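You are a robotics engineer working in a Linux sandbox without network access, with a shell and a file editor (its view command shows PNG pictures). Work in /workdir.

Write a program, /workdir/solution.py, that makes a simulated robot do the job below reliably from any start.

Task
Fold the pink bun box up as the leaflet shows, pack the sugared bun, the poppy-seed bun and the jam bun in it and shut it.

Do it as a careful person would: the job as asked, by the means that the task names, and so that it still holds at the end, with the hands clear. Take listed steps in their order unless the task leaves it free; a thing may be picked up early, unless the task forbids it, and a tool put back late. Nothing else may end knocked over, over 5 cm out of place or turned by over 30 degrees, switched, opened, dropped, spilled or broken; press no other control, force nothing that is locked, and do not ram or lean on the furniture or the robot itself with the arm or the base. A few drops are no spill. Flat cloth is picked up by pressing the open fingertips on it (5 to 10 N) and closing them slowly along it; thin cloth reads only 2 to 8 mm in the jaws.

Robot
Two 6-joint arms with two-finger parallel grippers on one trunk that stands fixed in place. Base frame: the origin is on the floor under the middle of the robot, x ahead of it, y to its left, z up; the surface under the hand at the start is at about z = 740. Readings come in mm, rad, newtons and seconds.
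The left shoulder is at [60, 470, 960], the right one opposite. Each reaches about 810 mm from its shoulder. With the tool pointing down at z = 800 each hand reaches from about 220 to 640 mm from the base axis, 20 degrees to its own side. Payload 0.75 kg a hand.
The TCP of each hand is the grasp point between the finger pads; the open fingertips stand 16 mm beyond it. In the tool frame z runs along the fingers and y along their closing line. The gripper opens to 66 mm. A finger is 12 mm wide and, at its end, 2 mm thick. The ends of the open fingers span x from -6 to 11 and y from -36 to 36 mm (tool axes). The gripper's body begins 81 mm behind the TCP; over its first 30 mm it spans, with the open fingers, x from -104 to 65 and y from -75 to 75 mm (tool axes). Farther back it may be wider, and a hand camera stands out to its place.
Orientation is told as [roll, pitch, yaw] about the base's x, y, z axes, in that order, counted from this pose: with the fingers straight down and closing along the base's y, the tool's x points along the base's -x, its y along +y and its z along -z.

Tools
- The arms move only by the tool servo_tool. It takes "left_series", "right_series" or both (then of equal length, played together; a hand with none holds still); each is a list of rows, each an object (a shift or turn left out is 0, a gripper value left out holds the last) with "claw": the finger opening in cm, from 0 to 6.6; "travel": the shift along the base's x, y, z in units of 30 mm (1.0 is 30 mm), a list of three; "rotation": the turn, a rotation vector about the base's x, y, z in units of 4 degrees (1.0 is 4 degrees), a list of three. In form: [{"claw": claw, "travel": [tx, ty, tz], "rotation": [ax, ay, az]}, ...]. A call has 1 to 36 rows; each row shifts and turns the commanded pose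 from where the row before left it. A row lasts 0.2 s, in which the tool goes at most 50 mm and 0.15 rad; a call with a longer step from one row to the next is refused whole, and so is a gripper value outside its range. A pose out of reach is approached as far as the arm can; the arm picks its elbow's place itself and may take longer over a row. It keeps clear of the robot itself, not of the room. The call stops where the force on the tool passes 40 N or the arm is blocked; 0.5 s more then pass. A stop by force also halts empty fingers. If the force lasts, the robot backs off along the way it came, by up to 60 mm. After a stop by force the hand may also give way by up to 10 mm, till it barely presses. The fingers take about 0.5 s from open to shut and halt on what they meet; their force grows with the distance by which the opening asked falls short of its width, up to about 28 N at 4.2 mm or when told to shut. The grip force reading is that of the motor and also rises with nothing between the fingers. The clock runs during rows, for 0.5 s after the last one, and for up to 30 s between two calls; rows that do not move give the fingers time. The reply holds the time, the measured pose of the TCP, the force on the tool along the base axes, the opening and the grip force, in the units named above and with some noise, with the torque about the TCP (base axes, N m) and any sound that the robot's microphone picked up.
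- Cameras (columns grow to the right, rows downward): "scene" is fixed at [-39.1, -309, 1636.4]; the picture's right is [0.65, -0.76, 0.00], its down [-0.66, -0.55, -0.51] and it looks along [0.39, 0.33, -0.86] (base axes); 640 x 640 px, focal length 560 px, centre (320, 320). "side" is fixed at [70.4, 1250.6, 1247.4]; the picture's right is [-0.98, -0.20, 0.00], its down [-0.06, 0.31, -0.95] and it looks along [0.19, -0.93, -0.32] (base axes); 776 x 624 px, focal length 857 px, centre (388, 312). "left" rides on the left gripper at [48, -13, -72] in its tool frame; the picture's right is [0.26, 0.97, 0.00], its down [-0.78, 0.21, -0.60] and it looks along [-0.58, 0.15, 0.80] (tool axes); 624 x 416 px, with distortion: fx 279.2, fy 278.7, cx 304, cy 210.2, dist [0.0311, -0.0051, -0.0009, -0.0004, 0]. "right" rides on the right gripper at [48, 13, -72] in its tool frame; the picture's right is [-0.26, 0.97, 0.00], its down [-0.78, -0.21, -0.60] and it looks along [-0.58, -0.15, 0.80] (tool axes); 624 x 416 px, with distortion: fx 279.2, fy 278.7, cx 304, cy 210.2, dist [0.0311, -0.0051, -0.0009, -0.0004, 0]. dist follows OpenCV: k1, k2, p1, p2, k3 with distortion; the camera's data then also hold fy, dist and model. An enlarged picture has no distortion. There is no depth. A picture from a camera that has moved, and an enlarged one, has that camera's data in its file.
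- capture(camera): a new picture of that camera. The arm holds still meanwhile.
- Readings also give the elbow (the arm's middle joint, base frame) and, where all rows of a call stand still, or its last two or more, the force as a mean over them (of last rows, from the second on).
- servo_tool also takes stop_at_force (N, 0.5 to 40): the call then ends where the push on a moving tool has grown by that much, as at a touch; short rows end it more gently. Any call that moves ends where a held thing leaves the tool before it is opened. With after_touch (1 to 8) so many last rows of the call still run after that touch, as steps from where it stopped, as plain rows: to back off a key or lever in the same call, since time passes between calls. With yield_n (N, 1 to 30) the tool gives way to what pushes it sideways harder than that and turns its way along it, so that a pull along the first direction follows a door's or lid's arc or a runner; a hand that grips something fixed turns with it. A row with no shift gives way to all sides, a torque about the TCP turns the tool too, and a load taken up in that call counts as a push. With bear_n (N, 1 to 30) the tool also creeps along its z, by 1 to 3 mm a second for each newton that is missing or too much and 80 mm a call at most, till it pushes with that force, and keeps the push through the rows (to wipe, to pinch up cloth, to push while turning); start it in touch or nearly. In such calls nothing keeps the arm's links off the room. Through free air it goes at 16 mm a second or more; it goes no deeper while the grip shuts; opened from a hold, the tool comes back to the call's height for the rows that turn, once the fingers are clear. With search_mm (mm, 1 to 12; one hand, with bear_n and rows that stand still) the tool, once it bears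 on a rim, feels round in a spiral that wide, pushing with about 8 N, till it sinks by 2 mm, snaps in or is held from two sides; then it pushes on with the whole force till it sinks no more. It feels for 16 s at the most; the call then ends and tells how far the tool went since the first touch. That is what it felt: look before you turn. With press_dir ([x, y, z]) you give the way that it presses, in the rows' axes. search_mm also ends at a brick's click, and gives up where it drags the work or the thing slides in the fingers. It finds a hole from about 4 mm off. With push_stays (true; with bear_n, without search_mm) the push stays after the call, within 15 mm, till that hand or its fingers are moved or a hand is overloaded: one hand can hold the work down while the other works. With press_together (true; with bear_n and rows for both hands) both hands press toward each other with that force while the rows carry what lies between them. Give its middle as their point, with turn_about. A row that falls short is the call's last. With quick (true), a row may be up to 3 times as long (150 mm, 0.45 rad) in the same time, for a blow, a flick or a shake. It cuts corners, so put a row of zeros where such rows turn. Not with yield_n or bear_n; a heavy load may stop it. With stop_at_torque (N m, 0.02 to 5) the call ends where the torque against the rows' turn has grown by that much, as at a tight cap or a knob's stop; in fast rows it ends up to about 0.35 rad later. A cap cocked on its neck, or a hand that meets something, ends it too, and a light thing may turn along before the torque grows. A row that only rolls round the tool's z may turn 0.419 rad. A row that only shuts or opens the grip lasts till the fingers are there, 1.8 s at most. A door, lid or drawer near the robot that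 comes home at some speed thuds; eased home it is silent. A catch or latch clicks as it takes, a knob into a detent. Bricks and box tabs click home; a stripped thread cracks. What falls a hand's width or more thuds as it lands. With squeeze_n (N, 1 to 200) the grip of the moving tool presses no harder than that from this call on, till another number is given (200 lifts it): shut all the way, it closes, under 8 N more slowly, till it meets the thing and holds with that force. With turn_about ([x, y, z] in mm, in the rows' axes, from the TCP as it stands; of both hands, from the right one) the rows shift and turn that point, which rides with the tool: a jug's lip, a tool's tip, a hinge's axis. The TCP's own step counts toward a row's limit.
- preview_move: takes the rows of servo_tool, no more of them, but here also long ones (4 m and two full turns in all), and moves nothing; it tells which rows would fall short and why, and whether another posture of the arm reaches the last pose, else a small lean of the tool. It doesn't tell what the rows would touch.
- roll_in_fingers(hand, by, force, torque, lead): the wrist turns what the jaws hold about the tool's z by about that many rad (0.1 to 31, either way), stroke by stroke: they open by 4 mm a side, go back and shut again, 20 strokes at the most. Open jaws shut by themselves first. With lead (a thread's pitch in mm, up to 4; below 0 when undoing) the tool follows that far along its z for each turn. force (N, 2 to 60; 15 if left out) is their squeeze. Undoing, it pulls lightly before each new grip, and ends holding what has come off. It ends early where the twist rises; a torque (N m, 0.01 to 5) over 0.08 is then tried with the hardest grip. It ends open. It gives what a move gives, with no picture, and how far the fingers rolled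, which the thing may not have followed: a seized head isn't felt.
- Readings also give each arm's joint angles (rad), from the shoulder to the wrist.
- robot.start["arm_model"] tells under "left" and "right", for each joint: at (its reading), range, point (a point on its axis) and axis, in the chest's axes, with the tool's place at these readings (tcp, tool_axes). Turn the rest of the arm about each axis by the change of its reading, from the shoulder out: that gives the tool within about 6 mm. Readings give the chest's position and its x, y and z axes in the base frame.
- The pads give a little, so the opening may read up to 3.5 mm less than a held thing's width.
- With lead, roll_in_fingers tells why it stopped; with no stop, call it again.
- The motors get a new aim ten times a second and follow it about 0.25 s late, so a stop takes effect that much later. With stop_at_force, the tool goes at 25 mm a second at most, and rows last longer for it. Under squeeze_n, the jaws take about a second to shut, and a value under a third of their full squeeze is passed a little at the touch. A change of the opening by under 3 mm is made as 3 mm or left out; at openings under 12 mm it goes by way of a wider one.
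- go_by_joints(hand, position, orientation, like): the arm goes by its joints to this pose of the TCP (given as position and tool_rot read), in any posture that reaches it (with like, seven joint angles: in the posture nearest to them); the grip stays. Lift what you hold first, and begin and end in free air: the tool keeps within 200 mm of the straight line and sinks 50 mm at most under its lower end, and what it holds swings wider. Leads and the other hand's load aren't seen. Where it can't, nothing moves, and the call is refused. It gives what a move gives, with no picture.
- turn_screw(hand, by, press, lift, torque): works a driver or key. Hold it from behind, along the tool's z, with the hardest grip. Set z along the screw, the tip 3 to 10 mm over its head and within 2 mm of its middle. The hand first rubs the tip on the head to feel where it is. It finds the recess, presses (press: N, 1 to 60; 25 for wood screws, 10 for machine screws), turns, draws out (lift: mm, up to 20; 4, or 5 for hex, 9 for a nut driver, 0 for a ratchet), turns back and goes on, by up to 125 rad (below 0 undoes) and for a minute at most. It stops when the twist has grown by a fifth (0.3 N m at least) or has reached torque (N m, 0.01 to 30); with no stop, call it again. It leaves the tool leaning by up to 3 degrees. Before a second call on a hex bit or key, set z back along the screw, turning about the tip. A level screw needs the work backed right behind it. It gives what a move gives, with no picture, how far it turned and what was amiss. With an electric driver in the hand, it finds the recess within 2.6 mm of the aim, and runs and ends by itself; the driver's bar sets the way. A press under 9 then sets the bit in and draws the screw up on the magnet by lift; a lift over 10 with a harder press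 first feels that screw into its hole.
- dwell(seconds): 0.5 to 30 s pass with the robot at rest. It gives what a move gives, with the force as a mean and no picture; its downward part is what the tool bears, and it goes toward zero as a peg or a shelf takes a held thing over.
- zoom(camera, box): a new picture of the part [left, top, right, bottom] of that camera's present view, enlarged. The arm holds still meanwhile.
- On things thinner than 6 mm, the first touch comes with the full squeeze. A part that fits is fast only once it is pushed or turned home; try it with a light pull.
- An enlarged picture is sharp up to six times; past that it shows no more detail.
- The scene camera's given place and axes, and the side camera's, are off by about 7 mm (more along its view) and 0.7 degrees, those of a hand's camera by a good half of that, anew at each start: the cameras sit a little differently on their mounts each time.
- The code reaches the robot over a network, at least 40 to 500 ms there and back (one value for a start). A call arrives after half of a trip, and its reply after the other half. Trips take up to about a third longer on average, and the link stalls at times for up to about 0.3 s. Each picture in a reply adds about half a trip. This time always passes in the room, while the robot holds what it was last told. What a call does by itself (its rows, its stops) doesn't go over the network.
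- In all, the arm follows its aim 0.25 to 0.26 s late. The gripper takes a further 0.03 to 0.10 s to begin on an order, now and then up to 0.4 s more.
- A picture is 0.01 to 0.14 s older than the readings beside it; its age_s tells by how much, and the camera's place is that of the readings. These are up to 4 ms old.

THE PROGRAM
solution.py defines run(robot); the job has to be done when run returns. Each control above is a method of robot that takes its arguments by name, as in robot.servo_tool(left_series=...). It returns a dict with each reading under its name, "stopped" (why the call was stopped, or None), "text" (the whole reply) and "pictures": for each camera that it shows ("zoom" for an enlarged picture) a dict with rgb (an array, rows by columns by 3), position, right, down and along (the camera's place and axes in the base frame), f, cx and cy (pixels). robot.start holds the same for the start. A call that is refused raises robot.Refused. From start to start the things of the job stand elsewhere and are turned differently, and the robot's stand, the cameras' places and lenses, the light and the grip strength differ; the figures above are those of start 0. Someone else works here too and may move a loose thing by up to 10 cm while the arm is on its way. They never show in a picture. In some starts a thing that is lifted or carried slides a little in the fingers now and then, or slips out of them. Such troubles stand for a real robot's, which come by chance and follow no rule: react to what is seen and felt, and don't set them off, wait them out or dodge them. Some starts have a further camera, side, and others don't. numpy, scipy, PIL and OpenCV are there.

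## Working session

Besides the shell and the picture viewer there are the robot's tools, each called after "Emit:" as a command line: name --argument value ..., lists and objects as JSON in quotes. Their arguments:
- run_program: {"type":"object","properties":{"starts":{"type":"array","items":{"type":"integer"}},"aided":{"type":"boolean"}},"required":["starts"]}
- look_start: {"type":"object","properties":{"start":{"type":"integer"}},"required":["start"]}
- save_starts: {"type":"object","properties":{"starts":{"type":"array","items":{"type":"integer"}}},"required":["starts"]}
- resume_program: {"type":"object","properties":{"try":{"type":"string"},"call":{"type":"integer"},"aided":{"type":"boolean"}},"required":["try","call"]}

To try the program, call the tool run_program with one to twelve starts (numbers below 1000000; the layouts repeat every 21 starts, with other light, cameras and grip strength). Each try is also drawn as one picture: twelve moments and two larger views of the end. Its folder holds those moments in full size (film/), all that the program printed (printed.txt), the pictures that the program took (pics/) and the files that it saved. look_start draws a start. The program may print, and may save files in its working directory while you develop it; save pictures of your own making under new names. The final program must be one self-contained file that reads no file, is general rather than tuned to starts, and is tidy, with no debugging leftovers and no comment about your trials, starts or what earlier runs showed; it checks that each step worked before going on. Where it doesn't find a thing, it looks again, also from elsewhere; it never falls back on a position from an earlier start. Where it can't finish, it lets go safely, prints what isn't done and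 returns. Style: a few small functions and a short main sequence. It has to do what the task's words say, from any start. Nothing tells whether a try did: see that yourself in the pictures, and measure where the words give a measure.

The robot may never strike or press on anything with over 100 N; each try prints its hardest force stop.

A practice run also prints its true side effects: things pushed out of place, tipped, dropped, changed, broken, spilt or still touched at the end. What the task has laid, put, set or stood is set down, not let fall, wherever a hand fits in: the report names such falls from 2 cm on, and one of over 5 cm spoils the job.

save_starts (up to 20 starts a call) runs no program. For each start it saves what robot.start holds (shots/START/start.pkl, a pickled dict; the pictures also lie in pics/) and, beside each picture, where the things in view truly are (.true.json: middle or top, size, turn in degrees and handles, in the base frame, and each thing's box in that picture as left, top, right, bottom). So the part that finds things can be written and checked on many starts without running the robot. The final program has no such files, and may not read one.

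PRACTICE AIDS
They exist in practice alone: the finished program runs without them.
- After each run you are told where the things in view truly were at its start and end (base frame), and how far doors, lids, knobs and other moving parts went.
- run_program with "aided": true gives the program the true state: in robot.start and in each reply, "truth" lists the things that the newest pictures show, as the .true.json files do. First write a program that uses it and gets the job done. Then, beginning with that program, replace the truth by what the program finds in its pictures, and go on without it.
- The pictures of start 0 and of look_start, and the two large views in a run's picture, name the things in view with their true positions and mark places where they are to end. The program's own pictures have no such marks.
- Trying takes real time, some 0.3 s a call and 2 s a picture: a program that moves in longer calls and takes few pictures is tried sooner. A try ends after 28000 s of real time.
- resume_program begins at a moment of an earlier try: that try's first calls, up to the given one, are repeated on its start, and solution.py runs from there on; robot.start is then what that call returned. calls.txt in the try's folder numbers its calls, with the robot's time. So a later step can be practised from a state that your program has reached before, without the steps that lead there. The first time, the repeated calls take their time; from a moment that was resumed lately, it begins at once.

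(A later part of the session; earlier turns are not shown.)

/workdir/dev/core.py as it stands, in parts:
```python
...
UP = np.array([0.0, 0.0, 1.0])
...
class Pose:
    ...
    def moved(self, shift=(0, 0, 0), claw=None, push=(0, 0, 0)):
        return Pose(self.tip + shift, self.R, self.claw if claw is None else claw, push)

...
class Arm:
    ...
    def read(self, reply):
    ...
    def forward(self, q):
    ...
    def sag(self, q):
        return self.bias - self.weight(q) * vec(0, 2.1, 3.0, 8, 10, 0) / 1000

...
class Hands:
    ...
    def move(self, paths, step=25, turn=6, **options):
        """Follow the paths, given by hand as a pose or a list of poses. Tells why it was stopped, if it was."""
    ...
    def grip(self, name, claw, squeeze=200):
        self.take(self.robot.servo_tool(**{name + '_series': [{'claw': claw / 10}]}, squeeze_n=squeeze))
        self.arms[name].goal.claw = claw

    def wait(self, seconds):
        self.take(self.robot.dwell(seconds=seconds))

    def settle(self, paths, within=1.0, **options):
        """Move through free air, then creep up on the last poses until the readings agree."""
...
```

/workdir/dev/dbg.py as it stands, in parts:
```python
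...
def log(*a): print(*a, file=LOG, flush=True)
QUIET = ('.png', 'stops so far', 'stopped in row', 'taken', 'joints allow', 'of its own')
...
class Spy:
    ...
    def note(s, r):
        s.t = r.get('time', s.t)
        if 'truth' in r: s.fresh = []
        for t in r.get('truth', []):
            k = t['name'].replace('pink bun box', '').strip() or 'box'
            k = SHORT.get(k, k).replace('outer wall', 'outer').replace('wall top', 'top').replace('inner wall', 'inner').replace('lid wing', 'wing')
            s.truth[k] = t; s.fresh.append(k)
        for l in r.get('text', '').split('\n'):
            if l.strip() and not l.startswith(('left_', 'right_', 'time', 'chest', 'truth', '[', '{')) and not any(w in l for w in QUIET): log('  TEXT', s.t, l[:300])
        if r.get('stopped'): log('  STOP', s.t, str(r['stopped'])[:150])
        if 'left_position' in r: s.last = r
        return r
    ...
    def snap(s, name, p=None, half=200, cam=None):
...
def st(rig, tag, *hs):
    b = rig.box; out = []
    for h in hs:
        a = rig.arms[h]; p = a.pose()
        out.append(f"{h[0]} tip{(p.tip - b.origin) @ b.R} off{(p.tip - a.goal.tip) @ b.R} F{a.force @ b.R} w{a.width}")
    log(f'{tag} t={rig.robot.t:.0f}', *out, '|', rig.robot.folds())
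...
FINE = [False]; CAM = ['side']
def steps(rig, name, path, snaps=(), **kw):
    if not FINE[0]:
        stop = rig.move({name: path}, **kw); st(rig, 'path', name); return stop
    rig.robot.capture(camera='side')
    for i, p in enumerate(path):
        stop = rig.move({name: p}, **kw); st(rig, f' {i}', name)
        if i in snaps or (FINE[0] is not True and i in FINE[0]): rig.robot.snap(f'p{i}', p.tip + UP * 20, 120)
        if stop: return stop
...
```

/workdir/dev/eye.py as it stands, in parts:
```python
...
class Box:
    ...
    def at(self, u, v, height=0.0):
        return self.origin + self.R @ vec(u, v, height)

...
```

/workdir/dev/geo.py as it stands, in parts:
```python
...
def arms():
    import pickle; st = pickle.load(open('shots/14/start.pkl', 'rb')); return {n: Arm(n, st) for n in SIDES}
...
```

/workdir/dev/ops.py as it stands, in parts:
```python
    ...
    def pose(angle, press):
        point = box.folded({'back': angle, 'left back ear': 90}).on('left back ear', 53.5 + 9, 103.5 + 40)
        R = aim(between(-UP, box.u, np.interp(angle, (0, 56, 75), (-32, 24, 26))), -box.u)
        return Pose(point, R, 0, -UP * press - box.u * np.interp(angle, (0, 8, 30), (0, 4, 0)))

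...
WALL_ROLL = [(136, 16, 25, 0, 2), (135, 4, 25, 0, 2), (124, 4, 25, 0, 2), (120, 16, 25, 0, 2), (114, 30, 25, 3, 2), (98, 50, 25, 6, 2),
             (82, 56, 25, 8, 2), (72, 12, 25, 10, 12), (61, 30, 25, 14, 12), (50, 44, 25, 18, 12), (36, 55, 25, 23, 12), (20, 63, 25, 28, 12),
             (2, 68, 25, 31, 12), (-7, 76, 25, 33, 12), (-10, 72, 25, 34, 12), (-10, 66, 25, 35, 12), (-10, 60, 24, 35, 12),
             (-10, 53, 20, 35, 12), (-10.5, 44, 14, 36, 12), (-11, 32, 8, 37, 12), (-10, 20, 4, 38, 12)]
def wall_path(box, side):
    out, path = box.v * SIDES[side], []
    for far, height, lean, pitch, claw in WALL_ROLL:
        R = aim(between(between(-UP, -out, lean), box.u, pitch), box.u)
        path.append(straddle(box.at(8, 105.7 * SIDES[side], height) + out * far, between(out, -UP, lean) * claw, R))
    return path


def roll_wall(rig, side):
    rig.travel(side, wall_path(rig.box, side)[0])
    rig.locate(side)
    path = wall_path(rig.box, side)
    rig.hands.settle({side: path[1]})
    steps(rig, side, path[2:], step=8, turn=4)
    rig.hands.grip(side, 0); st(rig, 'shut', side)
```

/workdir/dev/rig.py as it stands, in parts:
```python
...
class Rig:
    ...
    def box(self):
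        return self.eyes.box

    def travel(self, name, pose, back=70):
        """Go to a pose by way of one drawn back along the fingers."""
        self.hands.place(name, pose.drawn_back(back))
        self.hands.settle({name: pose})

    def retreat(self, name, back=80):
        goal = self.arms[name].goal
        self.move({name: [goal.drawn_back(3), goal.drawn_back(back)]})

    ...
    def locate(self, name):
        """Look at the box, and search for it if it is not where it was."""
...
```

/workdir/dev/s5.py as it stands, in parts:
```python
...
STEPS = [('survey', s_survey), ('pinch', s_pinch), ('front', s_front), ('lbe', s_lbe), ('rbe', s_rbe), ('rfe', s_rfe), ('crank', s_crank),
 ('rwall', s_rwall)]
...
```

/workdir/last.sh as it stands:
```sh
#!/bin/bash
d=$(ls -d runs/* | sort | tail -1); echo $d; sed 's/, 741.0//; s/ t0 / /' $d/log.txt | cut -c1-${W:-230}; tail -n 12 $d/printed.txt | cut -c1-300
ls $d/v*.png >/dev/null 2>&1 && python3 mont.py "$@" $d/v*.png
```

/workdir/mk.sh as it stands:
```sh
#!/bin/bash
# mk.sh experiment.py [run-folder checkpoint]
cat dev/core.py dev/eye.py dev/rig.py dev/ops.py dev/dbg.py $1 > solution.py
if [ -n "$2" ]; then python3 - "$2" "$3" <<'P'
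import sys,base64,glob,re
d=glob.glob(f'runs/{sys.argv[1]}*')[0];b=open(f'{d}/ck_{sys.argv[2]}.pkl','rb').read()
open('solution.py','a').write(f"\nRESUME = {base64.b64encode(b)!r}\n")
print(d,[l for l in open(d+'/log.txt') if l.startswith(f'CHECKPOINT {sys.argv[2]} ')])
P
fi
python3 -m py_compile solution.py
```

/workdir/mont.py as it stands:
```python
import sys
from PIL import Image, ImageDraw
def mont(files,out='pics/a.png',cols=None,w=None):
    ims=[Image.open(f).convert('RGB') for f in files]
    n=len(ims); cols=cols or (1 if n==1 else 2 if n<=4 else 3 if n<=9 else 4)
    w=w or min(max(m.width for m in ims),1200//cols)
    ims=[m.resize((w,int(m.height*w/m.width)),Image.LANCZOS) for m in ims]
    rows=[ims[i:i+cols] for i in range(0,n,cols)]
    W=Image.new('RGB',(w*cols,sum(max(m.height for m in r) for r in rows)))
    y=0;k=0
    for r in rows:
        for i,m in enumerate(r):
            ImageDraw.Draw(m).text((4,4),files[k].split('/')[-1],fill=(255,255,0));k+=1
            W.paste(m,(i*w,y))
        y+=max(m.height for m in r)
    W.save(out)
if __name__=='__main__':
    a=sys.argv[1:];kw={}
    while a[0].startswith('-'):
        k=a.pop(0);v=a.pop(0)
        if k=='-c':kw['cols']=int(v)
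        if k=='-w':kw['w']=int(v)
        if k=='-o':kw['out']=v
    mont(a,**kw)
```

```bash
cd /workdir && python3 - <<'E'
s=open('dev/ops.py').read()
s=s.replace("""    rig.travel(side, wall_path(rig.box, side)[0])
    rig.locate(side)
    path = wall_path(rig.box, side)
    rig.hands.settle({side: path[1]})
""","""    rig.travel(side, wall_path(rig.box, side)[0].moved(UP * 60, 66), 30)
    rig.locate(side)
    path = wall_path(rig.box, side)
    rig.hands.settle({side: [path[0].moved(UP * 30), path[1]]})
""")
open('dev/ops.py','w').write(s)
E
./mk.sh dev/s5.py 032 crank
```

```text
runs/032_start10 ['CHECKPOINT crank 247\n']
```

Emit:
resume_program --try "032_start10" --call 247 --aided true

```text
start 10: the program ran to its end; ended at 469 s after 37 calls; force stops 0; side effects: bb box left back ear is still touched; bb box right inner is still touched; picture: runs/037_start10/film.png
truly, at the start (base frame, mm): pink bun box middle [320.0, 189.0, 741.0], turned -112.0 degrees; sugared bun middle [425.0, -267.0, 762.0], turned -126.0 degrees; pink bun box inside top [324.0, 188.0, 742.0], turned -112.0 degrees; poppy-seed bun middle [357.0, -216.0, 762.0], turned -57.0 degrees; jam bun middle [289.0, -165.0, 762.0], turned 14.0 degrees; bun platter middle [357.0, -216.0, 745.0], turned 54.0 degrees; pink bun box right inner wall middle [244.0, 1.0, 741.0], turned to 0.0 degrees (shut 90.0, open 0.0); pink bun box right outer wall middle [269.0, 62.0, 741.0], turned to -0.0 degrees (shut 90.0, open 0.0); pink bun box right front ear middle [196.0, 102.0, 741.0], turned to -0.0 degrees (shut 90.0, open 0.0); pink bun box right wall top middle [256.0, 31.0, 741.0], turned to 0.0 degrees (shut 90.0, open 0.0); pink bun box right back ear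 middle [349.0, 40.0, 741.0], turned to 0.0 degrees (shut 90.0, open 0.0); pink bun box front wall middle [242.0, 221.0, 741.0], turned to 0.0 degrees (shut 90.0, open 0.0); pink bun box right lid wing middle [432.0, 14.0, 741.0], turned to 0.0 degrees (shut 90.0, open 0.0); pink bun box back wall middle [399.0, 157.0, 741.0], turned to -0.0 degrees (shut 90.0, open 0.0); pink bun box lid middle [476.0, 126.0, 741.0], turned to -0.0 degrees (shut 90.0, open 0.0); pink bun box left front ear middle [291.0, 338.0, 741.0], turned to -0.0 degrees (shut 90.0, open 0.0)
truly, at the end (base frame, mm): pink bun box middle [359.0, 203.0, 741.0], turned -93.0 degrees; sugared bun middle [425.0, -267.0, 762.0], turned -126.0 degrees; pink bun box inside top [363.0, 203.0, 742.0], turned -93.0 degrees; poppy-seed bun middle [357.0, -216.0, 762.0], turned -57.0 degrees; jam bun middle [289.0, -165.0, 762.0], turned 14.0 degrees; pink bun box right wall top middle [354.0, 101.0, 803.0], turned to 95.0 degrees (shut 90.0, open 0.0); pink bun box left back ear middle [393.0, 306.0, 770.0], turned to 89.7 degrees (shut 90.0, open 0.0); pink bun box left outer wall middle [365.0, 340.0, 741.0], turned to 0.6 degrees (shut 90.0, open 0.0); pink bun box right inner wall middle [355.0, 125.0, 782.0], turned to 37.5 degrees (shut 90.0, open 0.0); pink bun box right outer wall middle [354.0, 98.0, 772.0], turned to 90.7 degrees (shut 90.0, open 0.0); pink bun box right back ear middle [384.0, 103.0, 770.0], turned to 99.9 degrees (shut 90.0, open 0.0); pink bun box right front ear middle [321.0, 103.0, 772.0], turned to 93.3 degrees (shut 90.0, open 0.0); pink bun box left front ear middle [308.0, 333.0, 770.0], turned to -0.3 degrees (shut 90.0, open 0.0); pink bun box left wall top middle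 [366.0, 374.0, 742.0], turned to 0.5 degrees (shut 90.0, open 0.0); pink bun box right lid wing middle [406.0, 80.0, 856.0], turned to -1.3 degrees (shut 90.0, open 0.0); pink bun box left inner wall middle [368.0, 405.0, 751.0], turned to 15.7 degrees (shut 90.0, open 0.0)
truly, parts that move: pink bun box right inner wall turns from 90 (shut) to 0 (open) degrees: 0 at the start, 0 to 89.7 on the way, 37.5 at the end; pink bun box right outer wall turns from 90 (shut) to 0 (open) degrees: -0 at the start, -0.1 to 90.8 on the way, 90.7 at the end; pink bun box right front ear turns from 90 (shut) to 0 (open) degrees: -0 at the start, -0 to 94.6 on the way, 93.3 at the end; pink bun box right wall top turns from 90 (shut) to 0 (open) degrees: 0 at the start, -1 to 95 on the way, 95 at the end; pink bun box right back ear turns from 90 (shut) to 0 (open) degrees: 0 at the start, 0 to 110.1 on the way, 99.9 at the end; pink bun box front wall turns from 90 (shut) to 0 (open) degrees: 0 at the start, 0 to 83.9 on the way, 83.9 at the end; pink bun box right lid wing turns from 90 (shut) to 0 (open) degrees: 0 at the start, -4.5 to 0.2 on the way, -1.3 at the end; pink bun box back wall turns from 90 (shut) to 0 (open) degrees: -0 at the start, -0 to 92.1 on the way, 92.1 at the end
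```

```bash
cd /workdir && ./last.sh | sed 's/front?*=8. back?*=9. lbe=8. //; s/lo=1 //; s/li?*=16//'
```

```text
runs/037_start10
== rwall
 0 t=436 r tip[   8.  -232.8    1.7] off[ 0.  -2.2 -1.9] F[-2.1 -1.7 -0.1] w2.4 | [356.0, 198.0] -3  rbe?=97 rfe?=88 rt=-1 ri=13
 1 t=437 r tip[   9.5 -228.7   14.1] off[ 1.5 -2.1 -1.5] F[ 2.  -0.1  0.4] w1.8 | [356.0, 198.0] -3  rbe?=97 rfe?=88 rt=2 ri=22
 2 t=439 r tip[  10.3 -223.1   27.7] off[ 2.3 -2.5 -1.9] F[ 0.5 -1.  -1.1] w2.4 | [357.0, 198.0] -3  rbe?=97 rfe?=88 ro=2 rt=7 ri=27
 3 t=440 r tip[  10.5 -205.9   49.4] off[ 2.5 -1.3 -0.2] F[0.9 0.9 0.4] w2.4 | [357.0, 198.0] -3  rbe?=97 rfe?=88 ro=6 rt=12 ri=40
 4 t=442 r tip[  10.4 -189.7   55.3] off[ 2.4 -1.1 -0.2] F[ 1.6  1.6 -0.4] w2.4 | [356.0, 198.0] -3  rbe=97 rfe?=88 ro=5 rt=13 ri=57
 5 t=445 r tip[   9.4 -182.2   11. ] off[1.4 0.9 1.5] F[0.8 1.2 0. ] w13.0 | [356.0, 198.0] -3  rbe=97 rfe=88 ro=5 rt=11 ri=71
 6 t=447 r tip[  10.7 -177.7   22.6] off[ 2.7 -5.5 -4.8] F[ 0.8 -1.2 -0.7] w12.4 | [356.0, 198.0] -3  rbe=97 rfe=88 ro=14 rt=10 ri=68
 7 t=448 r tip[  11.8 -165.4   41.9] off[ 3.8 -4.2  0.5] F[-1.6 -5.3  1.4] w12.6 | [357.0, 199.0] -3  rbe=97 rfe=88 ro=32 rt=12 ri=76
 8 t=450 r tip[  12.  -151.2   53.5] off[ 4.  -4.1  1. ] F[-0.6 -6.2  2.9] w12.8 | [357.0, 199.0] -3  rbe=97 rfe=88 ro=48 rt=11 ri=90
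 9 t=452 r tip[  11.5 -131.8   64.7] off[ 3.5 -0.7  4.2] F[-0.6 -3.4  2.7] w13.0 | [357.0, 199.0] -3  rw=-1 rbe=97 rfe=88 ro=67 rt=9 ri=82
 10 t=453 r tip[  11.4 -113.9   68.9] off[ 3.4 -0.7  3.4] F[-0.1 -2.1  2.3] w12.8 | [357.0, 199.0] -3  rw=-3 rbe=97 rfe=88 ro=83 rt=8 ri=75
 11 t=455 r tip[  12.2 -106.    72.9] off[ 4.2 -1.9 -0.6] F[-0.7 -4.2 -0.3] w13.2 | [357.0, 199.0] -3  rw=-4 rbe=97 rfe=89 ro=85 rt=6 ri=69
 12 t=457 r tip[  11.6 -100.5   75.1] off[3.6 0.6 5.6] F[-0.3 -0.   2.3] w13.4 | [357.0, 199.0] -3  rw=-4 rbe=97 rfe=89 ro=87 rt=5 ri=64
 13 t=458 r tip[ 11.8 -98.2  75.2] off[ 3.8  3.  11.8] F[-2.2 -6.2  5.8] w13.2 | [357.0, 199.0] -3  rw=-4 rbe=97 rfe=89 ro=89 rt=5 ri=63
 14 t=459 r tip[ 11.8 -95.7  74.9] off[ 3.8  5.5 17.4] F[-0.7 -5.6  9. ] w13.0 | [357.0, 199.0] -3  rw=-4 rbe=97 rfe=92 ro=90 rt=6 ri=62
 15 t=461 r tip[ 11.7 -94.   74.2] off[ 3.7  7.4 23.3] F[-3.2 -6.8  9.3] w12.8 | [357.0, 199.0] -3  rw=-4 rbe=110 rfe=95 ro=91 rt=15 ri=60
 16 t=462 r tip[ 12.1 -90.5  70.1] off[ 4.1 10.5 27.6] F[-0.7  1.3 13. ] w10.8 | [357.0, 199.0] -3  rw=-1 rbe=110 rfe=94 ro=91 rt=64 ri=52
 17 t=464 r tip[ 11.7 -87.8  64.9] off[ 3.7 12.9 33.8] F[-0.4  3.  15.7] w10.8 | [357.0, 199.0] -3  rw=-1 rbe=105 rfe=94 ro=91 rt=85 ri=40
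 18 t=466 r tip[ 11.4 -87.3  63.6] off[ 3.4 14.4 44. ] F[-2.4  2.2 19.7] w11.4 | [357.0, 199.0] -3  rw=-1 rbe=102 rfe=94 ro=91 rt=92 ri=36
shut t=467 r tip[ 12.2 -89.7  62.9] off[ 4.2 12.  43.3] F[-3.4 -6.1 19.7] w0.0 | [359.0, 203.0] -3 front?=84 back?=92 lbe=90  rw=-1 rbe=101 rfe=94 ro=91 rt=93 ri=38
CHEAT place [359. 203.  -3.] [354.5 199.   -3.1]
TRUE [359.0, 203.0] -3 front?=84 back?=92 lbe=90  rw=-1 rbe=100 rfe=93 ro=91 rt=94 ri=38
CHECKPOINT rwall 284
```

```bash
cd /workdir && cat > dev/s7.py <<'E'
def s_seat(rig):
    CAM[0] = 'scene'
    side = 'right'; arm = rig.arms[side]
    WALL_ROLL[:] = [(-12, 90, 25, 35, 12), (60, 90, 25, 30, 12), (62, 45, 25, 23, 12), (36, 55, 25, 23, 12), (18, 62, 30, 28, 20), (-2, 74, 35, 31, 24), (-18, 76, 35, 34, 24), (-28, 70, 28, 35, 32), (-33, 58, 25, 35, 38),
             (-30, 44, 20, 35, 33), (-21, 31, 14, 36, 23), (-13, 22, 6, 38, 14)]
    FINE[0] = (7, 10)
    path = wall_path(rig.box, side)
    arm.aim, arm.goal = arm.forward(arm.q + arm.sag(arm.q))[:2], arm.pose()
    steps(rig, side, path, step=8, turn=4)
    rig.hands.grip(side, 0); rig.robot.capture(camera='scene'); st(rig, 'shut', side); log(rig.robot.last['text'][-400:])
    rig.hands.grip(side, 30); rig.robot.capture(camera='scene'); st(rig, 'open', side)
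    rig.retreat(side);  rig.robot.capture(camera='scene'); st(rig, 'away', side)
    rig.robot.snap('down', rig.box.at(0, -90, 40), 100)
STEPS.append(('seat', s_seat))
E
cat dev/s5.py dev/s7.py > /tmp/s.py; ./mk.sh /tmp/s.py 037 rwall
```

```text
runs/037_start10 ['CHECKPOINT rwall 284\n']
```

Emit:
resume_program --try "037_start10" --call 284 --aided true

```text
start 10: the program ran to its end; ended at 499 s after 26 calls; force stops 1, the hardest at 40 N; side effects: bb box left back ear is still touched; bb box right inner is still touched; picture: runs/038_start10/film.png
truly, at the start (base frame, mm): pink bun box middle [320.0, 189.0, 741.0], turned -112.0 degrees; sugared bun middle [425.0, -267.0, 762.0], turned -126.0 degrees; pink bun box inside top [324.0, 188.0, 742.0], turned -112.0 degrees; poppy-seed bun middle [357.0, -216.0, 762.0], turned -57.0 degrees; jam bun middle [289.0, -165.0, 762.0], turned 14.0 degrees; bun platter middle [357.0, -216.0, 745.0], turned 54.0 degrees; pink bun box right inner wall middle [244.0, 1.0, 741.0], turned to 0.0 degrees (shut 90.0, open 0.0); pink bun box right outer wall middle [269.0, 62.0, 741.0], turned to -0.0 degrees (shut 90.0, open 0.0); pink bun box right front ear middle [196.0, 102.0, 741.0], turned to -0.0 degrees (shut 90.0, open 0.0); pink bun box right wall top middle [256.0, 31.0, 741.0], turned to 0.0 degrees (shut 90.0, open 0.0); pink bun box right back ear middle [349.0, 40.0, 741.0], turned to 0.0 degrees (shut 90.0, open 0.0); pink bun box front wall middle [242.0, 221.0, 741.0], turned to 0.0 degrees (shut 90.0, open 0.0); pink bun box right lid wing middle [432.0, 14.0, 741.0], turned to 0.0 degrees (shut 90.0, open 0.0); pink bun box back wall middle [399.0, 157.0, 741.0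], turned to -0.0 degrees (shut 90.0, open 0.0); pink bun box lid middle [476.0, 126.0, 741.0], turned to -0.0 degrees (shut 90.0, open 0.0); pink bun box left front ear middle [291.0, 338.0, 741.0], turned to -0.0 degrees (shut 90.0, open 0.0)
truly, at the end (base frame, mm): pink bun box middle [341.0, 235.0, 741.0], turned -107.0 degrees; sugared bun middle [425.0, -267.0, 762.0], turned -126.0 degrees; poppy-seed bun middle [357.0, -216.0, 762.0], turned -57.0 degrees; jam bun middle [289.0, -165.0, 762.0], turned 14.0 degrees; pink bun box right wall top middle [302.0, 108.0, 798.0], turned to 46.8 degrees (shut 90.0, open 0.0); pink bun box left back ear middle [399.0, 319.0, 770.0], turned to 105.5 degrees (shut 90.0, open 0.0); pink bun box right inner wall middle [310.0, 135.0, 813.0], turned to 46.3 degrees (shut 90.0, open 0.0); pink bun box left outer wall middle [382.0, 366.0, 741.0], turned to 0.1 degrees (shut 90.0, open 0.0); pink bun box right outer wall middle [306.0, 120.0, 769.0], turned to 62.6 degrees (shut 90.0, open 0.0); pink bun box right lid wing middle [356.0, 104.0, 856.0], turned to -1.4 degrees (shut 90.0, open 0.0); pink bun box left front ear middle [323.0, 374.0, 770.0], turned to -0.3 degrees (shut 90.0, open 0.0); pink bun box right back ear middle [340.0, 130.0, 770.0], turned to 96.8 degrees (shut 90.0, open 0.0); pink bun box right front ear middle [277.0, 146.0, 774.0], turned to 88.4 degrees (shut 90.0, open 0.0); pink bun box left wall top middle [392.0, 398.0, 741.0], turned to 1.1 degrees (shut 90.0, open 0.0); pink bun box back wall middle [392.0, 219.0, 772.0], turned to 91.2 degrees (shut 90.0, open 0.0); pink bun box front wall middle [286.0, 252.0, 771.0], turned to 80.8 degrees (shut 90.0, open 0.0)
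truly, parts that move: pink bun box right inner wall turns from 90 (shut) to 0 (open) degrees: 0 at the start, 0 to 89.7 on the way, 46.3 at the end; pink bun box right outer wall turns from 90 (shut) to 0 (open) degrees: -0 at the start, -0.1 to 91 on the way, 62.6 at the end; pink bun box right front ear turns from 90 (shut) to 0 (open) degrees: -0 at the start, -0 to 94.6 on the way, 88.4 at the end; pink bun box right wall top turns from 90 (shut) to 0 (open) degrees: 0 at the start, -1 to 95.8 on the way, 46.8 at the end; pink bun box right back ear turns from 90 (shut) to 0 (open) degrees: 0 at the start, 0 to 124.5 on the way, 96.8 at the end; pink bun box front wall turns from 90 (shut) to 0 (open) degrees: 0 at the start, 0 to 83.9 on the way, 80.8 at the end; pink bun box right lid wing turns from 90 (shut) to 0 (open) degrees: 0 at the start, -4.5 to 0.2 on the way, -1.4 at the end; pink bun box back wall turns from 90 (shut) to 0 (open) degrees: -0 at the start, -0 to 92.1 on the way, 91.2 at the end
```

```bash
cd /workdir && ./last.sh | sed 's/front?*=8. back?*=9. lbe=[89]. //; s/lo=1 //; s/li?*=16//'
```

```text
runs/038_start10
== seat
 0 t=471 r tip[   5.6 -100.9   65.7] off[ -2.4  -1.7 -21.8] F[1.9 0.4 5.7] w11.0 | [355.0, 194.0] -3  rw=-1 rbe=89 rfe=89 ro=88 rt=96 ri=25
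 1 t=474 r tip[   2.7 -183.2   41.1] off[ -5.3 -12.1 -46.3] F[ 1.2  3.6 -1.4] w12.4 | [353.0, 190.0, 742.0] -3  rw=-1 rbe=89 rfe=80 ro=40 rt=55 ri=48
 2 t=477 r tip[   1.2 -181.3    4.7] off[ -6.8  -8.2 -37.8] F[-4.6 -6.3  8.9] w12.8 | [353.0, 190.0, 742.0] -2  rw?=-1 rbe=89 rfe=80 ro=40 rt=55 ri=48
 3 t=478 r tip[   3.3 -159.1    8.2] off[ -4.7 -12.  -44.2] F[-0.1 -0.1 -0.5] w12.4 | [354.0, 190.0, 742.0] -2  rw=-1 rbe=89 rfe=83 ro=61 rt=55 ri=47
 4 t=480 r tip[   2.  -144.9   11.3] off[ -6.  -12.5 -45.7] F[-0.1 -2.  -1.3] w19.6 | [354.0, 190.0, 742.0] -2  rw=-1 rbe=89 rfe=87 ro=76 rt=55 ri=47
 5 t=482 r tip[   7.9 -130.    19.3] off[ -0.1 -16.5 -47.9] F[ 0.4 -3.5 -0.7] w24.0 | [356.0, 194.0, 745.0] -2 t2 lo=2  rw=-3 rbe=89 rfe=88 ro=84 rt=48 ri=48
 6 t=483 r tip[  13.5 -119.5   20.4] off[  5.5 -22.  -48.8] F[-1.  -7.6 -0.4] w23.8 | [360.0, 202.0, 744.0] -2 t1 lo=2 lt=1  rw=-3 rbe=90 rfe=90 ro=90 rt=39 ri=50
 7 t=485 r tip[   4.7 -108.4   16.2] off[ -3.3 -16.5 -46.2] F[-3.2 -5.5  1.6] w30.4 | [358.0, 220.0] -5 front?=84 back?=92 lbe=100 lt=1  rw=-2 rbe=115 rfe=93 ro=91 rt=40 ri=48
 8 t=487 r tip[   6.5 -104.1   13.6] off[ -1.5 -14.2 -36.4] F[ -4.2 -14.4   7.7] w36.2 | [358.0, 228.0] -5 front?=84 back=92 lbe=107 lt=1  rw=-3 rbe=124 rfe=94 ro=91 rt=40 ri=47
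 9 t=488 r tip[   7.7 -103.2    8. ] off[ -0.3 -11.9 -30.4] F[ -4.6 -10.   12.4] w31.2 | [356.0, 230.0] -7 front?=84 back=92 lbe=108 lt=1  rw=-3 rbe=124 rfe=94 ro=91 rt=41 ri=47
 10 t=490 r tip[   9.  -103.3    5.6] off[  1.   -7.4 -22.6] F[ -6.8 -18.   15.7] w21.8 | [353.0, 230.0] -9 front?=84 back=92 lbe=108 lt=1  rw=-3 rbe=117 rfe=94 ro=91 rt=43 ri=46
 11 t=492 r tip[   8.9 -105.8    3.8] off[  0.9  -6.1 -17.5] F[ -4.6 -14.7  13.7] w12.0 | [351.0, 229.0] -10 front?=84 back=92 lbe=106 lt=1  rw=-3 rbe=114 rfe=93 ro=91 rt=43 ri=45
  STOP 493.1 stopped in row 1 (right hand): the force on the tool passed its limit at 40 N (the readings are from after the stop); the commanded pose is now the me
shut t=493 r tip[   9.8 -107.6    3.5] off[  1.8  -8.  -17.8] F[ -5.5 -15.5  14.4] w0.0 | [349.0, 226.0] -12 front?=84 back=92 lbe=101 lt=1  rw=-3 rbe=97 rfe=89 ro=88 rt=43 ri=47
]
right_elbow: [152.9, -183.2, 1012.0]
right joints allow a turn about the tool's z of: [1.396, -4.712]
chest position: [-0.1, 0.0, 959.9]
chest axes: [[1.0, 0.0, 0.0], [0.0, 1.0, 0.0], [0.0, 0.0, 1.0]]
stops so far: 1, the hardest at 40 N
stopped in row 1 (right hand): the force on the tool passed its limit at 40 N (the readings are from after the stop); the commanded pose is now the measured one
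open t=494 r tip[   8.1 -106.5    4.6] off[  0.1  -6.8 -16.6] F[-0.8 -0.2  1.8] w28.4 | [350.0, 237.0, 742.0] -13 t1 front?=84 back=91 lbe=107 lt=1  rw=-2 rbe=112 rfe=93 ro=91 rt=44 ri=47
away t=497 r tip[ -42.  -114.9   63.3] off[ -0.8  -8.7 -20.7] F[ 0.6  2.5 -1. ] w30.0 | [342.0, 235.0] -17 front=81 back=91 lbe=106 lt=1  rw=-1 rbe=97 rfe=88 ro=63 rt=46 ri=46
CHEAT place [341. 235. -17.] [359. 203.  -3.]
TRUE [341.0, 235.0] -17 front=81 back=91 lbe=106 lt=1  rw=-1 rbe=97 rfe=88 ro=63 rt=46 ri=46
CHECKPOINT seat 310
```

```bash
cd /workdir && sed -i '/arm.aim, arm.goal = arm.forward/d' dev/s7.py && cat dev/s5.py dev/s7.py > /tmp/s.py; ./mk.sh /tmp/s.py 037 rwall
```

```text
runs/037_start10 ['CHECKPOINT rwall 284\n']
```

Emit:
resume_program --try "037_start10" --call 284 --aided true

```text
start 10: the program ran to its end; ended at 502 s after 26 calls; force stops 0; side effects: bb box left back ear is still touched; picture: runs/039_start10/film.png
truly, at the start (base frame, mm): pink bun box middle [320.0, 189.0, 741.0], turned -112.0 degrees; sugared bun middle [425.0, -267.0, 762.0], turned -126.0 degrees; pink bun box inside top [324.0, 188.0, 742.0], turned -112.0 degrees; poppy-seed bun middle [357.0, -216.0, 762.0], turned -57.0 degrees; jam bun middle [289.0, -165.0, 762.0], turned 14.0 degrees; bun platter middle [357.0, -216.0, 745.0], turned 54.0 degrees; pink bun box right inner wall middle [244.0, 1.0, 741.0], turned to 0.0 degrees (shut 90.0, open 0.0); pink bun box right outer wall middle [269.0, 62.0, 741.0], turned to -0.0 degrees (shut 90.0, open 0.0); pink bun box right front ear middle [196.0, 102.0, 741.0], turned to -0.0 degrees (shut 90.0, open 0.0); pink bun box right wall top middle [256.0, 31.0, 741.0], turned to 0.0 degrees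 (shut 90.0, open 0.0); pink bun box right back ear middle [349.0, 40.0, 741.0], turned to 0.0 degrees (shut 90.0, open 0.0); pink bun box front wall middle [242.0, 221.0, 741.0], turned to 0.0 degrees (shut 90.0, open 0.0); pink bun box right lid wing middle [432.0, 14.0, 741.0], turned to 0.0 degrees (shut 90.0, open 0.0); pink bun box back wall middle [399.0, 157.0, 741.0], turned to -0.0 degrees (shut 90.0, open 0.0); pink bun box lid middle [476.0, 126.0, 741.0], turned to -0.0 degrees (shut 90.0, open 0.0); pink bun box left front ear middle [291.0, 338.0, 741.0], turned to -0.0 degrees (shut 90.0, open 0.0)
truly, at the end (base frame, mm): pink bun box middle [358.0, 204.0, 741.0], turned -93.0 degrees; sugared bun middle [425.0, -267.0, 762.0], turned -126.0 degrees; pink bun box inside top [362.0, 204.0, 742.0], turned -93.0 degrees; poppy-seed bun middle [357.0, -216.0, 762.0], turned -57.0 degrees; jam bun middle [289.0, -165.0, 762.0], turned 14.0 degrees; pink bun box left back ear middle [393.0, 306.0, 770.0], turned to 88.9 degrees (shut 90.0, open 0.0); pink bun box left outer wall middle [365.0, 341.0, 741.0], turned to 0.5 degrees (shut 90.0, open 0.0); pink bun box right wall top middle [353.0, 98.0, 804.0], turned to 67.5 degrees (shut 90.0, open 0.0); pink bun box left front ear middle [308.0, 334.0, 770.0], turned to -0.3 degrees (shut 90.0, open 0.0); pink bun box right front ear middle [320.0, 102.0, 773.0], turned to 89.1 degrees (shut 90.0, open 0.0); pink bun box left wall top middle [367.0, 374.0, 742.0], turned to 0.5 degrees (shut 90.0, open 0.0); pink bun box right inner wall middle [354.0, 122.0, 784.0], turned to 69.6 degrees (shut 90.0, open 0.0); pink bun box right outer wall middle [353.0, 97.0, 772.0], turned to 87.6 degrees (shut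 90.0, open 0.0); pink bun box left inner wall middle [368.0, 406.0, 750.0], turned to 15.7 degrees (shut 90.0, open 0.0); pink bun box right back ear middle [382.0, 99.0, 770.0], turned to 89.5 degrees (shut 90.0, open 0.0); pink bun box right lid wing middle [405.0, 81.0, 856.0], turned to -1.2 degrees (shut 90.0, open 0.0)
truly, parts that move: pink bun box right inner wall turns from 90 (shut) to 0 (open) degrees: 0 at the start, 0 to 109.2 on the way, 69.6 at the end; pink bun box right outer wall turns from 90 (shut) to 0 (open) degrees: -0 at the start, -0 to 90.8 on the way, 87.6 at the end; pink bun box right front ear turns from 90 (shut) to 0 (open) degrees: -0 at the start, -0 to 94.6 on the way, 89.1 at the end; pink bun box right wall top turns from 90 (shut) to 0 (open) degrees: 0 at the start, 0 to 95 on the way, 67.5 at the end; pink bun box right back ear turns from 90 (shut) to 0 (open) degrees: 0 at the start, 0 to 97 on the way, 89.5 at the end; pink bun box front wall turns from 90 (shut) to 0 (open) degrees: 0 at the start, 0 to 0 on the way, 0 at the end; pink bun box right lid wing turns from 90 (shut) to 0 (open) degrees: 0 at the start, -3.2 to 0 on the way, -1.2 at the end; pink bun box back wall turns from 90 (shut) to 0 (open) degrees: -0 at the start, -0 to -0 on the way, -0 at the end
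```

```bash
cd /workdir && ./last.sh | sed 's/front?*=8. back?*=9. lbe=[89]. //; s/lo=1 //; s/li?*=16//'
```

```text
runs/039_start10
== seat
 0 t=472 r tip[  5.8 -97.4  84.5] off[-2.2  1.7 -3. ] F[ 1.7  3.7 -1. ] w12.0 | [356.0, 198.0] -3  rw=-1 rbe?=100 rfe=88 ro=52 rt=55 ri=48
 1 t=475 r tip[   6.  -171.8   86.7] off[-2.  -0.6 -0.7] F[-0.2 -0.2 -0.3] w12.0 | [356.0, 198.0] -3  rw=-1 rbe?=100 rfe=88 ro=52 rt=55 ri=48
 2 t=477 r tip[   8.7 -173.5   41.8] off[ 0.7 -0.3 -0.7] F[-0.2 -0.1 -0.5] w12.0 | [356.0, 198.0] -3  rw=-1 rbe?=100 rfe=88 ro=52 rt=55 ri=48
 3 t=479 r tip[   8.8 -147.8   53.1] off[ 0.8 -0.7  0.6] F[-0.9 -2.7  1.3] w12.0 | [356.0, 198.0] -3  rw=-1 rbe?=100 rfe=88 ro=62 rt=55 ri=48
 4 t=481 r tip[  11.1 -134.    58.1] off[ 3.1 -1.6  1.1] F[ 1.4  3.6 -1.1] w20.0 | [356.0, 198.0] -3  rw=-1 rbe?=100 rfe=88 ro=79 rt=55 ri=48
 5 t=483 r tip[  17.7 -122.    63.9] off[ 9.7 -8.5 -3.3] F[ 0.3 -4.7  1.3] w24.4 | [360.0, 199.0, 744.0] -1 t2 lo=2  rw=-3 rbe?=100 rfe=89 ro=88 rt=40 ri=53
 6 t=485 r tip[  28.8 -114.2   63.7] off[ 20.8 -16.6  -5.4] F[ -1.3 -12.9   2.5] w23.8 | [367.0, 202.0, 744.0] 2 t2 lo=2  rw=-3 rbe?=100 rfe=95 ro=91 rt=37 ri=52
 7 t=486 r tip[  5.8 -90.4  63.7] off[-2.2  1.5  1.2] F[-0.4  1.4  0.8] w32.4 | [360.0, 205.0] -2  rw=-3 rbe?=100 rfe=90 ro=90 rt=49 ri=40
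 8 t=488 r tip[  9.3 -88.4  50.7] off[1.3 1.5 0.7] F[-0.5 -2.5  1.2] w38.6 | [360.0, 205.0] -2  rw=-1 rbe=97 rfe=89 ro=89 rt=53 ri=58
 9 t=490 r tip[  9.9 -89.2  42.5] off[1.9 2.  4.2] F[ 0.8 -0.6  0.4] w33.6 | [360.0, 205.0] -2  rw=-1 rbe=97 rfe=90 ro=90 rt=63 ri=66
 10 t=492 r tip[  8.  -95.5  30.2] off[-0.   0.4  2. ] F[0.7 4.9 0.1] w24.4 | [360.0, 205.0] -2  rw=-1 rbe=96 rfe=90 ro=90 rt=69 ri=89
 11 t=494 r tip[  6.7 -99.   21.1] off[-1.3  0.7 -0.1] F[ 2.6  9.1 -0.8] w14.4 | [359.0, 204.0] -2  rw=-1 rbe=92 rfe=90 ro=90 rt=73 ri=100
shut t=496 r tip[   6.7 -100.1   20.8] off[-1.3 -0.4 -0.4] F[ 0.9  4.8 -0.1] w6.2 | [359.0, 205.0] -2  rw=-1 rbe=90 rfe=90 ro=90 rt=71 ri=109
.7, -0.3]
right_mean force: [1.19, 4.79, -0.13]
right_ft_torque: [-0.3, 0.08, 0.06]
right_width: 6.2
right_grip_force: 24.4
right_joint angles: [1.269, 1.171, 0.0, 0.696, -0.691, 1.117, 1.658]
right_elbow: [149.0, -184.0, 1022.0]
right joints allow a turn about the tool's z of: [1.396, -4.712]
chest position: [-0.2, 0.0, 959.9]
chest axes: [[1.0, 0.0, 0.0002], [0.0, 1.0, 0.0], [-0.0002, 0.0, 1.0]]
open t=497 r tip[   6.6 -100.8   20.8] off[-1.4 -1.1 -0.5] F[-0.3 -0.3 -0.4] w30.4 | [359.0, 204.0] -2  rw=-1 rbe=90 rfe=89 ro=89 rt=73 ri=92
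away t=499 r tip[ -42.1 -106.8   80.7] off[-0.9 -0.5 -3.3] F[ 2.   6.8 -1.5] w30.4 | [358.0, 204.0] -3  rw=-1 rbe=90 rfe=89 ro=88 rt=69 ri=71
TRUE [358.0, 204.0] -3  rw=-1 rbe=90 rfe=89 ro=88 rt=68 ri=70
CHECKPOINT seat 310
```

```bash
cd /workdir && cat >> dev/s7.py <<'E'
def s_seat2(rig):
    CAM[0] = 'scene'
    side = 'right'; arm = rig.arms[side]
    def probe(tag):
        rig.robot.capture(camera='scene'); st(rig, tag, side); log('     grip', rig.robot.last['right_grip_force'])
    WALL_ROLL[:] = [(-36, 80, 25, 35, 46), (-36, 62, 22, 35, 44), (-26, 50, 12, 35, 32), (-13, 48, 4, 35, 20)]
    path = wall_path(rig.box, side)
    steps(rig, side, path, step=8, turn=4)
    rig.hands.grip(side, 0, 6); probe('light')
    g = arm.goal
    for dz in (10, 20, 30, 38):
        rig.move({side: g.moved(-UP * dz, claw=0, push=-UP * 8)}, step=3); probe(f'down {dz}')
    rig.hands.grip(side, 0); probe('hard')
    rig.move({side: g.moved(-UP * 38, claw=0, push=-UP * 24)}, step=3); probe(f'hard down')
    rig.robot.snap('down', rig.box.at(0, -90, 40), 60)
    rig.move({side: g.moved(-UP * 38, claw=0)}, step=3)
    rig.hands.grip(side, 30); probe('open')
STEPS.append(('seat2', s_seat2))
E
cat dev/s5.py dev/s7.py > /tmp/s.py; ./mk.sh /tmp/s.py 039 seat
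```

```text
runs/039_start10 ['CHECKPOINT seat 310\n']
```

Emit:
resume_program --try "039_start10" --call 310 --aided true

```text
start 10: the program ran to its end; ended at 512 s after 9 calls; force stops 0; side effects: bb box left back ear is still touched; bb box right side is still touched; bb box right inner is still touched; picture: runs/040_start10/film.png
truly, at the start (base frame, mm): pink bun box middle [320.0, 189.0, 741.0], turned -112.0 degrees; sugared bun middle [425.0, -267.0, 762.0], turned -126.0 degrees; pink bun box inside top [324.0, 188.0, 742.0], turned -112.0 degrees; poppy-seed bun middle [357.0, -216.0, 762.0], turned -57.0 degrees; jam bun middle [289.0, -165.0, 762.0], turned 14.0 degrees; bun platter middle [357.0, -216.0, 745.0], turned 54.0 degrees; pink bun box right inner wall middle [244.0, 1.0, 741.0], turned to 0.0 degrees (shut 90.0, open 0.0); pink bun box right outer wall middle [269.0, 62.0, 741.0], turned to -0.0 degrees (shut 90.0, open 0.0); pink bun box right front ear middle [196.0, 102.0, 741.0], turned to -0.0 degrees (shut 90.0, open 0.0); pink bun box right wall top middle [256.0, 31.0, 741.0], turned to 0.0 degrees (shut 90.0, open 0.0); pink bun box right back ear middle [349.0, 40.0, 741.0], turned to 0.0 degrees (shut 90.0, open 0.0); pink bun box front wall middle [242.0, 221.0, 741.0], turned to 0.0 degrees (shut 90.0, open 0.0); pink bun box right lid wing middle [432.0, 14.0, 741.0], turned to 0.0 degrees (shut 90.0, open 0.0); pink bun box back wall middle [399.0, 157.0, 741.0], turned to -0.0 degrees (shut 90.0, open 0.0); pink bun box lid middle [476.0, 126.0, 741.0], turned to -0.0 degrees (shut 90.0, open 0.0); pink bun box left front ear middle [291.0, 338.0, 741.0], turned to -0.0 degrees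 (shut 90.0, open 0.0)
truly, at the end (base frame, mm): pink bun box middle [356.0, 203.0, 741.0], turned -94.0 degrees; sugared bun middle [425.0, -267.0, 762.0], turned -126.0 degrees; pink bun box inside top [360.0, 202.0, 742.0], turned -94.0 degrees; poppy-seed bun middle [357.0, -216.0, 762.0], turned -57.0 degrees; jam bun middle [289.0, -165.0, 762.0], turned 14.0 degrees; pink bun box right wall top middle [349.0, 99.0, 804.0], turned to 74.2 degrees (shut 90.0, open 0.0); pink bun box right inner wall middle [349.0, 101.0, 774.0], turned to 106.0 degrees (shut 90.0, open 0.0); pink bun box right outer wall middle [349.0, 97.0, 772.0], turned to 89.8 degrees (shut 90.0, open 0.0); pink bun box left back ear middle [392.0, 304.0, 770.0], turned to 89.4 degrees (shut 90.0, open 0.0); pink bun box right back ear middle [378.0, 97.0, 770.0], turned to 89.5 degrees (shut 90.0, open 0.0); pink bun box left outer wall middle [365.0, 339.0, 741.0], turned to 0.5 degrees (shut 90.0, open 0.0); pink bun box right front ear middle [316.0, 101.0, 773.0], turned to 89.5 degrees (shut 90.0, open 0.0); pink bun box left front ear middle [307.0, 333.0, 770.0], turned to -0.3 degrees (shut 90.0, open 0.0); pink bun box left wall top middle [367.0, 373.0, 742.0], turned to 0.5 degrees (shut 90.0, open 0.0); pink bun box right lid wing middle [400.0, 79.0, 856.0], turned to -1.2 degrees (shut 90.0, open 0.0); pink bun box left inner wall middle [369.0, 404.0, 750.0], turned to 15.7 degrees (shut 90.0, open 0.0)
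truly, parts that move: pink bun box right inner wall turns from 90 (shut) to 0 (open) degrees: 0 at the start, 0 to 109.2 on the way, 106 at the end; pink bun box right outer wall turns from 90 (shut) to 0 (open) degrees: -0 at the start, -0 to 90.8 on the way, 89.8 at the end; pink bun box right front ear turns from 90 (shut) to 0 (open) degrees: -0 at the start, -0 to 94.6 on the way, 89.5 at the end; pink bun box right wall top turns from 90 (shut) to 0 (open) degrees: 0 at the start, 0 to 95 on the way, 74.2 at the end; pink bun box right back ear turns from 90 (shut) to 0 (open) degrees: 0 at the start, 0 to 89.5 on the way, 89.5 at the end; pink bun box front wall turns from 90 (shut) to 0 (open) degrees: 0 at the start, 0 to 0 on the way, 0 at the end; pink bun box right lid wing turns from 90 (shut) to 0 (open) degrees: 0 at the start, -3.2 to 0 on the way, -1.2 at the end; pink bun box back wall turns from 90 (shut) to 0 (open) degrees: -0 at the start, -0 to -0 on the way, -0 at the end
```

```bash
cd /workdir && ./last.sh | sed 's/front?*=8. back?*=9. lbe=[89]. //; s/lo=1 //; s/li?*=16//'
```

```text
runs/040_start10
== seat2
path t=506 r tip[   6.  -101.2   44.5] off[-2.   1.5 -2.8] F[ 4.  12.4 -1.3] w20.0 | [356.0, 203.0] -4  rw=-1 rbe?=90 rfe=89 ro=89 rt=71 ri=90
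light t=507 r tip[   4.8 -102.4   43.7] off[-3.2  0.3 -3.6] F[-0.3  0.2 -1. ] w6.2 | [356.0, 202.0] -4  rw=-1 rbe=90 rfe=90 ro=90 rt=74 ri=107
     grip 10.5
down 10 t=509 r tip[   4.8 -102.3   41.5] off[-3.2  0.4  4.2] F[-1.7 -0.8  9.9] w6.2 | [356.0, 202.0] -4  rw=-1 rbe=90 rfe=90 ro=90 rt=74 ri=106
     grip 10.2
down 20 t=512 r tip[   7.  -102.2   35.2] off[-1.   0.5  7.9] F[-0.5  2.4 13.4] w6.4 | [356.0, 203.0] -4  rw=-1 rbe=90 rfe=90 ro=90 rt=74 ri=106
     grip 10.5
f(rig); checkpoint(rig, n)
                  ~^^^^^
  File "solution.py", line 1087, in s_seat2
    rig.move({side: g.moved(-UP * dz, claw=0, push=-UP * 8)}, step=3); probe(f'down {dz}')
    ~~~~~~~~^^^^^^^^^^^^^^^^^^^^^^^^^^^^^^^^^^^^^^^^^^^^^^^^^^^^^^^^^
  File "solution.py", line 245, in move
    aims = {name: self.arms[name].rows(poses) for name, poses in self.sample(paths, step, turn).items()}
                  ~~~~~~~~~~~~~~~~~~~~^^^^^^^
  File "solution.py", line 190, in rows
    ahead = self.joints_for(pose, q)
  File "solution.py", line 171, in joints_for
    raise Trouble(f'a pose is beyond the {self.name} arm\'s joints')
<run_path>.Trouble: a pose is beyond the right arm's joints
```

View /workdir/pics/a.png

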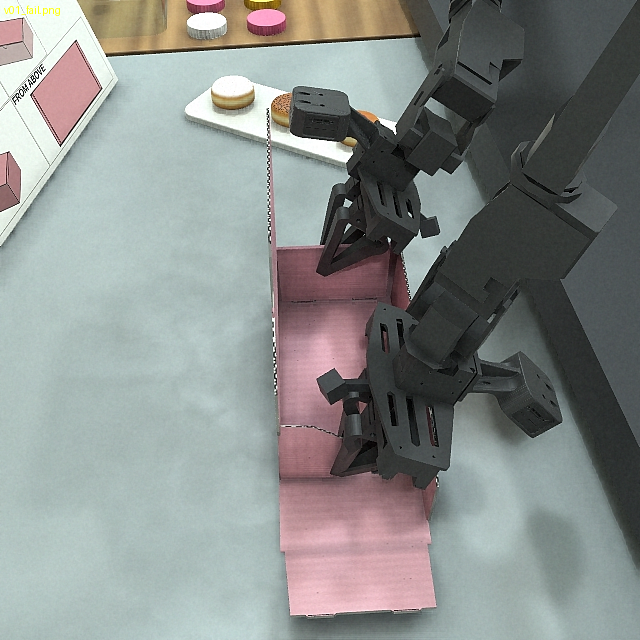

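```bash
cd /workdir && python3 - <<'E'
s=open('dev/dbg.py').read()
s=s.replace("and not any(w in l for w in QUIET): log","and not any(w in l for w in QUIET) or any(w in l.lower() for w in ('click', 'sound', 'hear')): log")
s=s.replace("        if r.get('stopped'): log","        for k in r:\n            if not k.startswith(('left', 'right', 'chest', 'time', 'text', 'truth', 'pictures', 'stopped', 'arm_model')): log('  KEY', k, str(r[k])[:100])\n        if r.get('stopped'): log")
open('dev/dbg.py','w').write(s)
E
cat > dev/s7.py <<'E'
def s_seat2(rig):
    CAM[0] = 'scene'
    side = 'right'; arm = rig.arms[side]
    def probe(tag):
        rig.robot.capture(camera='scene'); st(rig, tag, side)
    WALL_ROLL[:] = [(-30, 42, 15, 35, 32), (-32, 62, 28, 33, 36), (-22, 74, 42, 28, 30), (-10, 74, 45, 26, 16), (-6.5, 70, 45, 26, 7.5)]
    FINE[0] = (3, 4)
    path = wall_path(rig.box, side)
    steps(rig, side, path, step=8, turn=4)
    g = arm.goal
    for f in (6, 12, 18, 24):
        rig.move({side: g.moved(-UP * 4, push=(-UP + rig.box.v * 0.15) * f)}, step=3); probe(f'down {f}')
    rig.hands.wait(3); probe('wait')
    rig.robot.snap('down', rig.box.at(0, -90, 50), 60)
    rig.move({side: g.moved(claw=20)}, step=3); probe('up')
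    rig.retreat(side, 50); probe('away')
STEPS += [('seat', None), ('seat2', s_seat2)]
E
cat dev/s5.py dev/s7.py > /tmp/s.py; ./mk.sh /tmp/s.py 035 seat
```

```text
runs/035_start10 ['CHECKPOINT seat 323\n']
```

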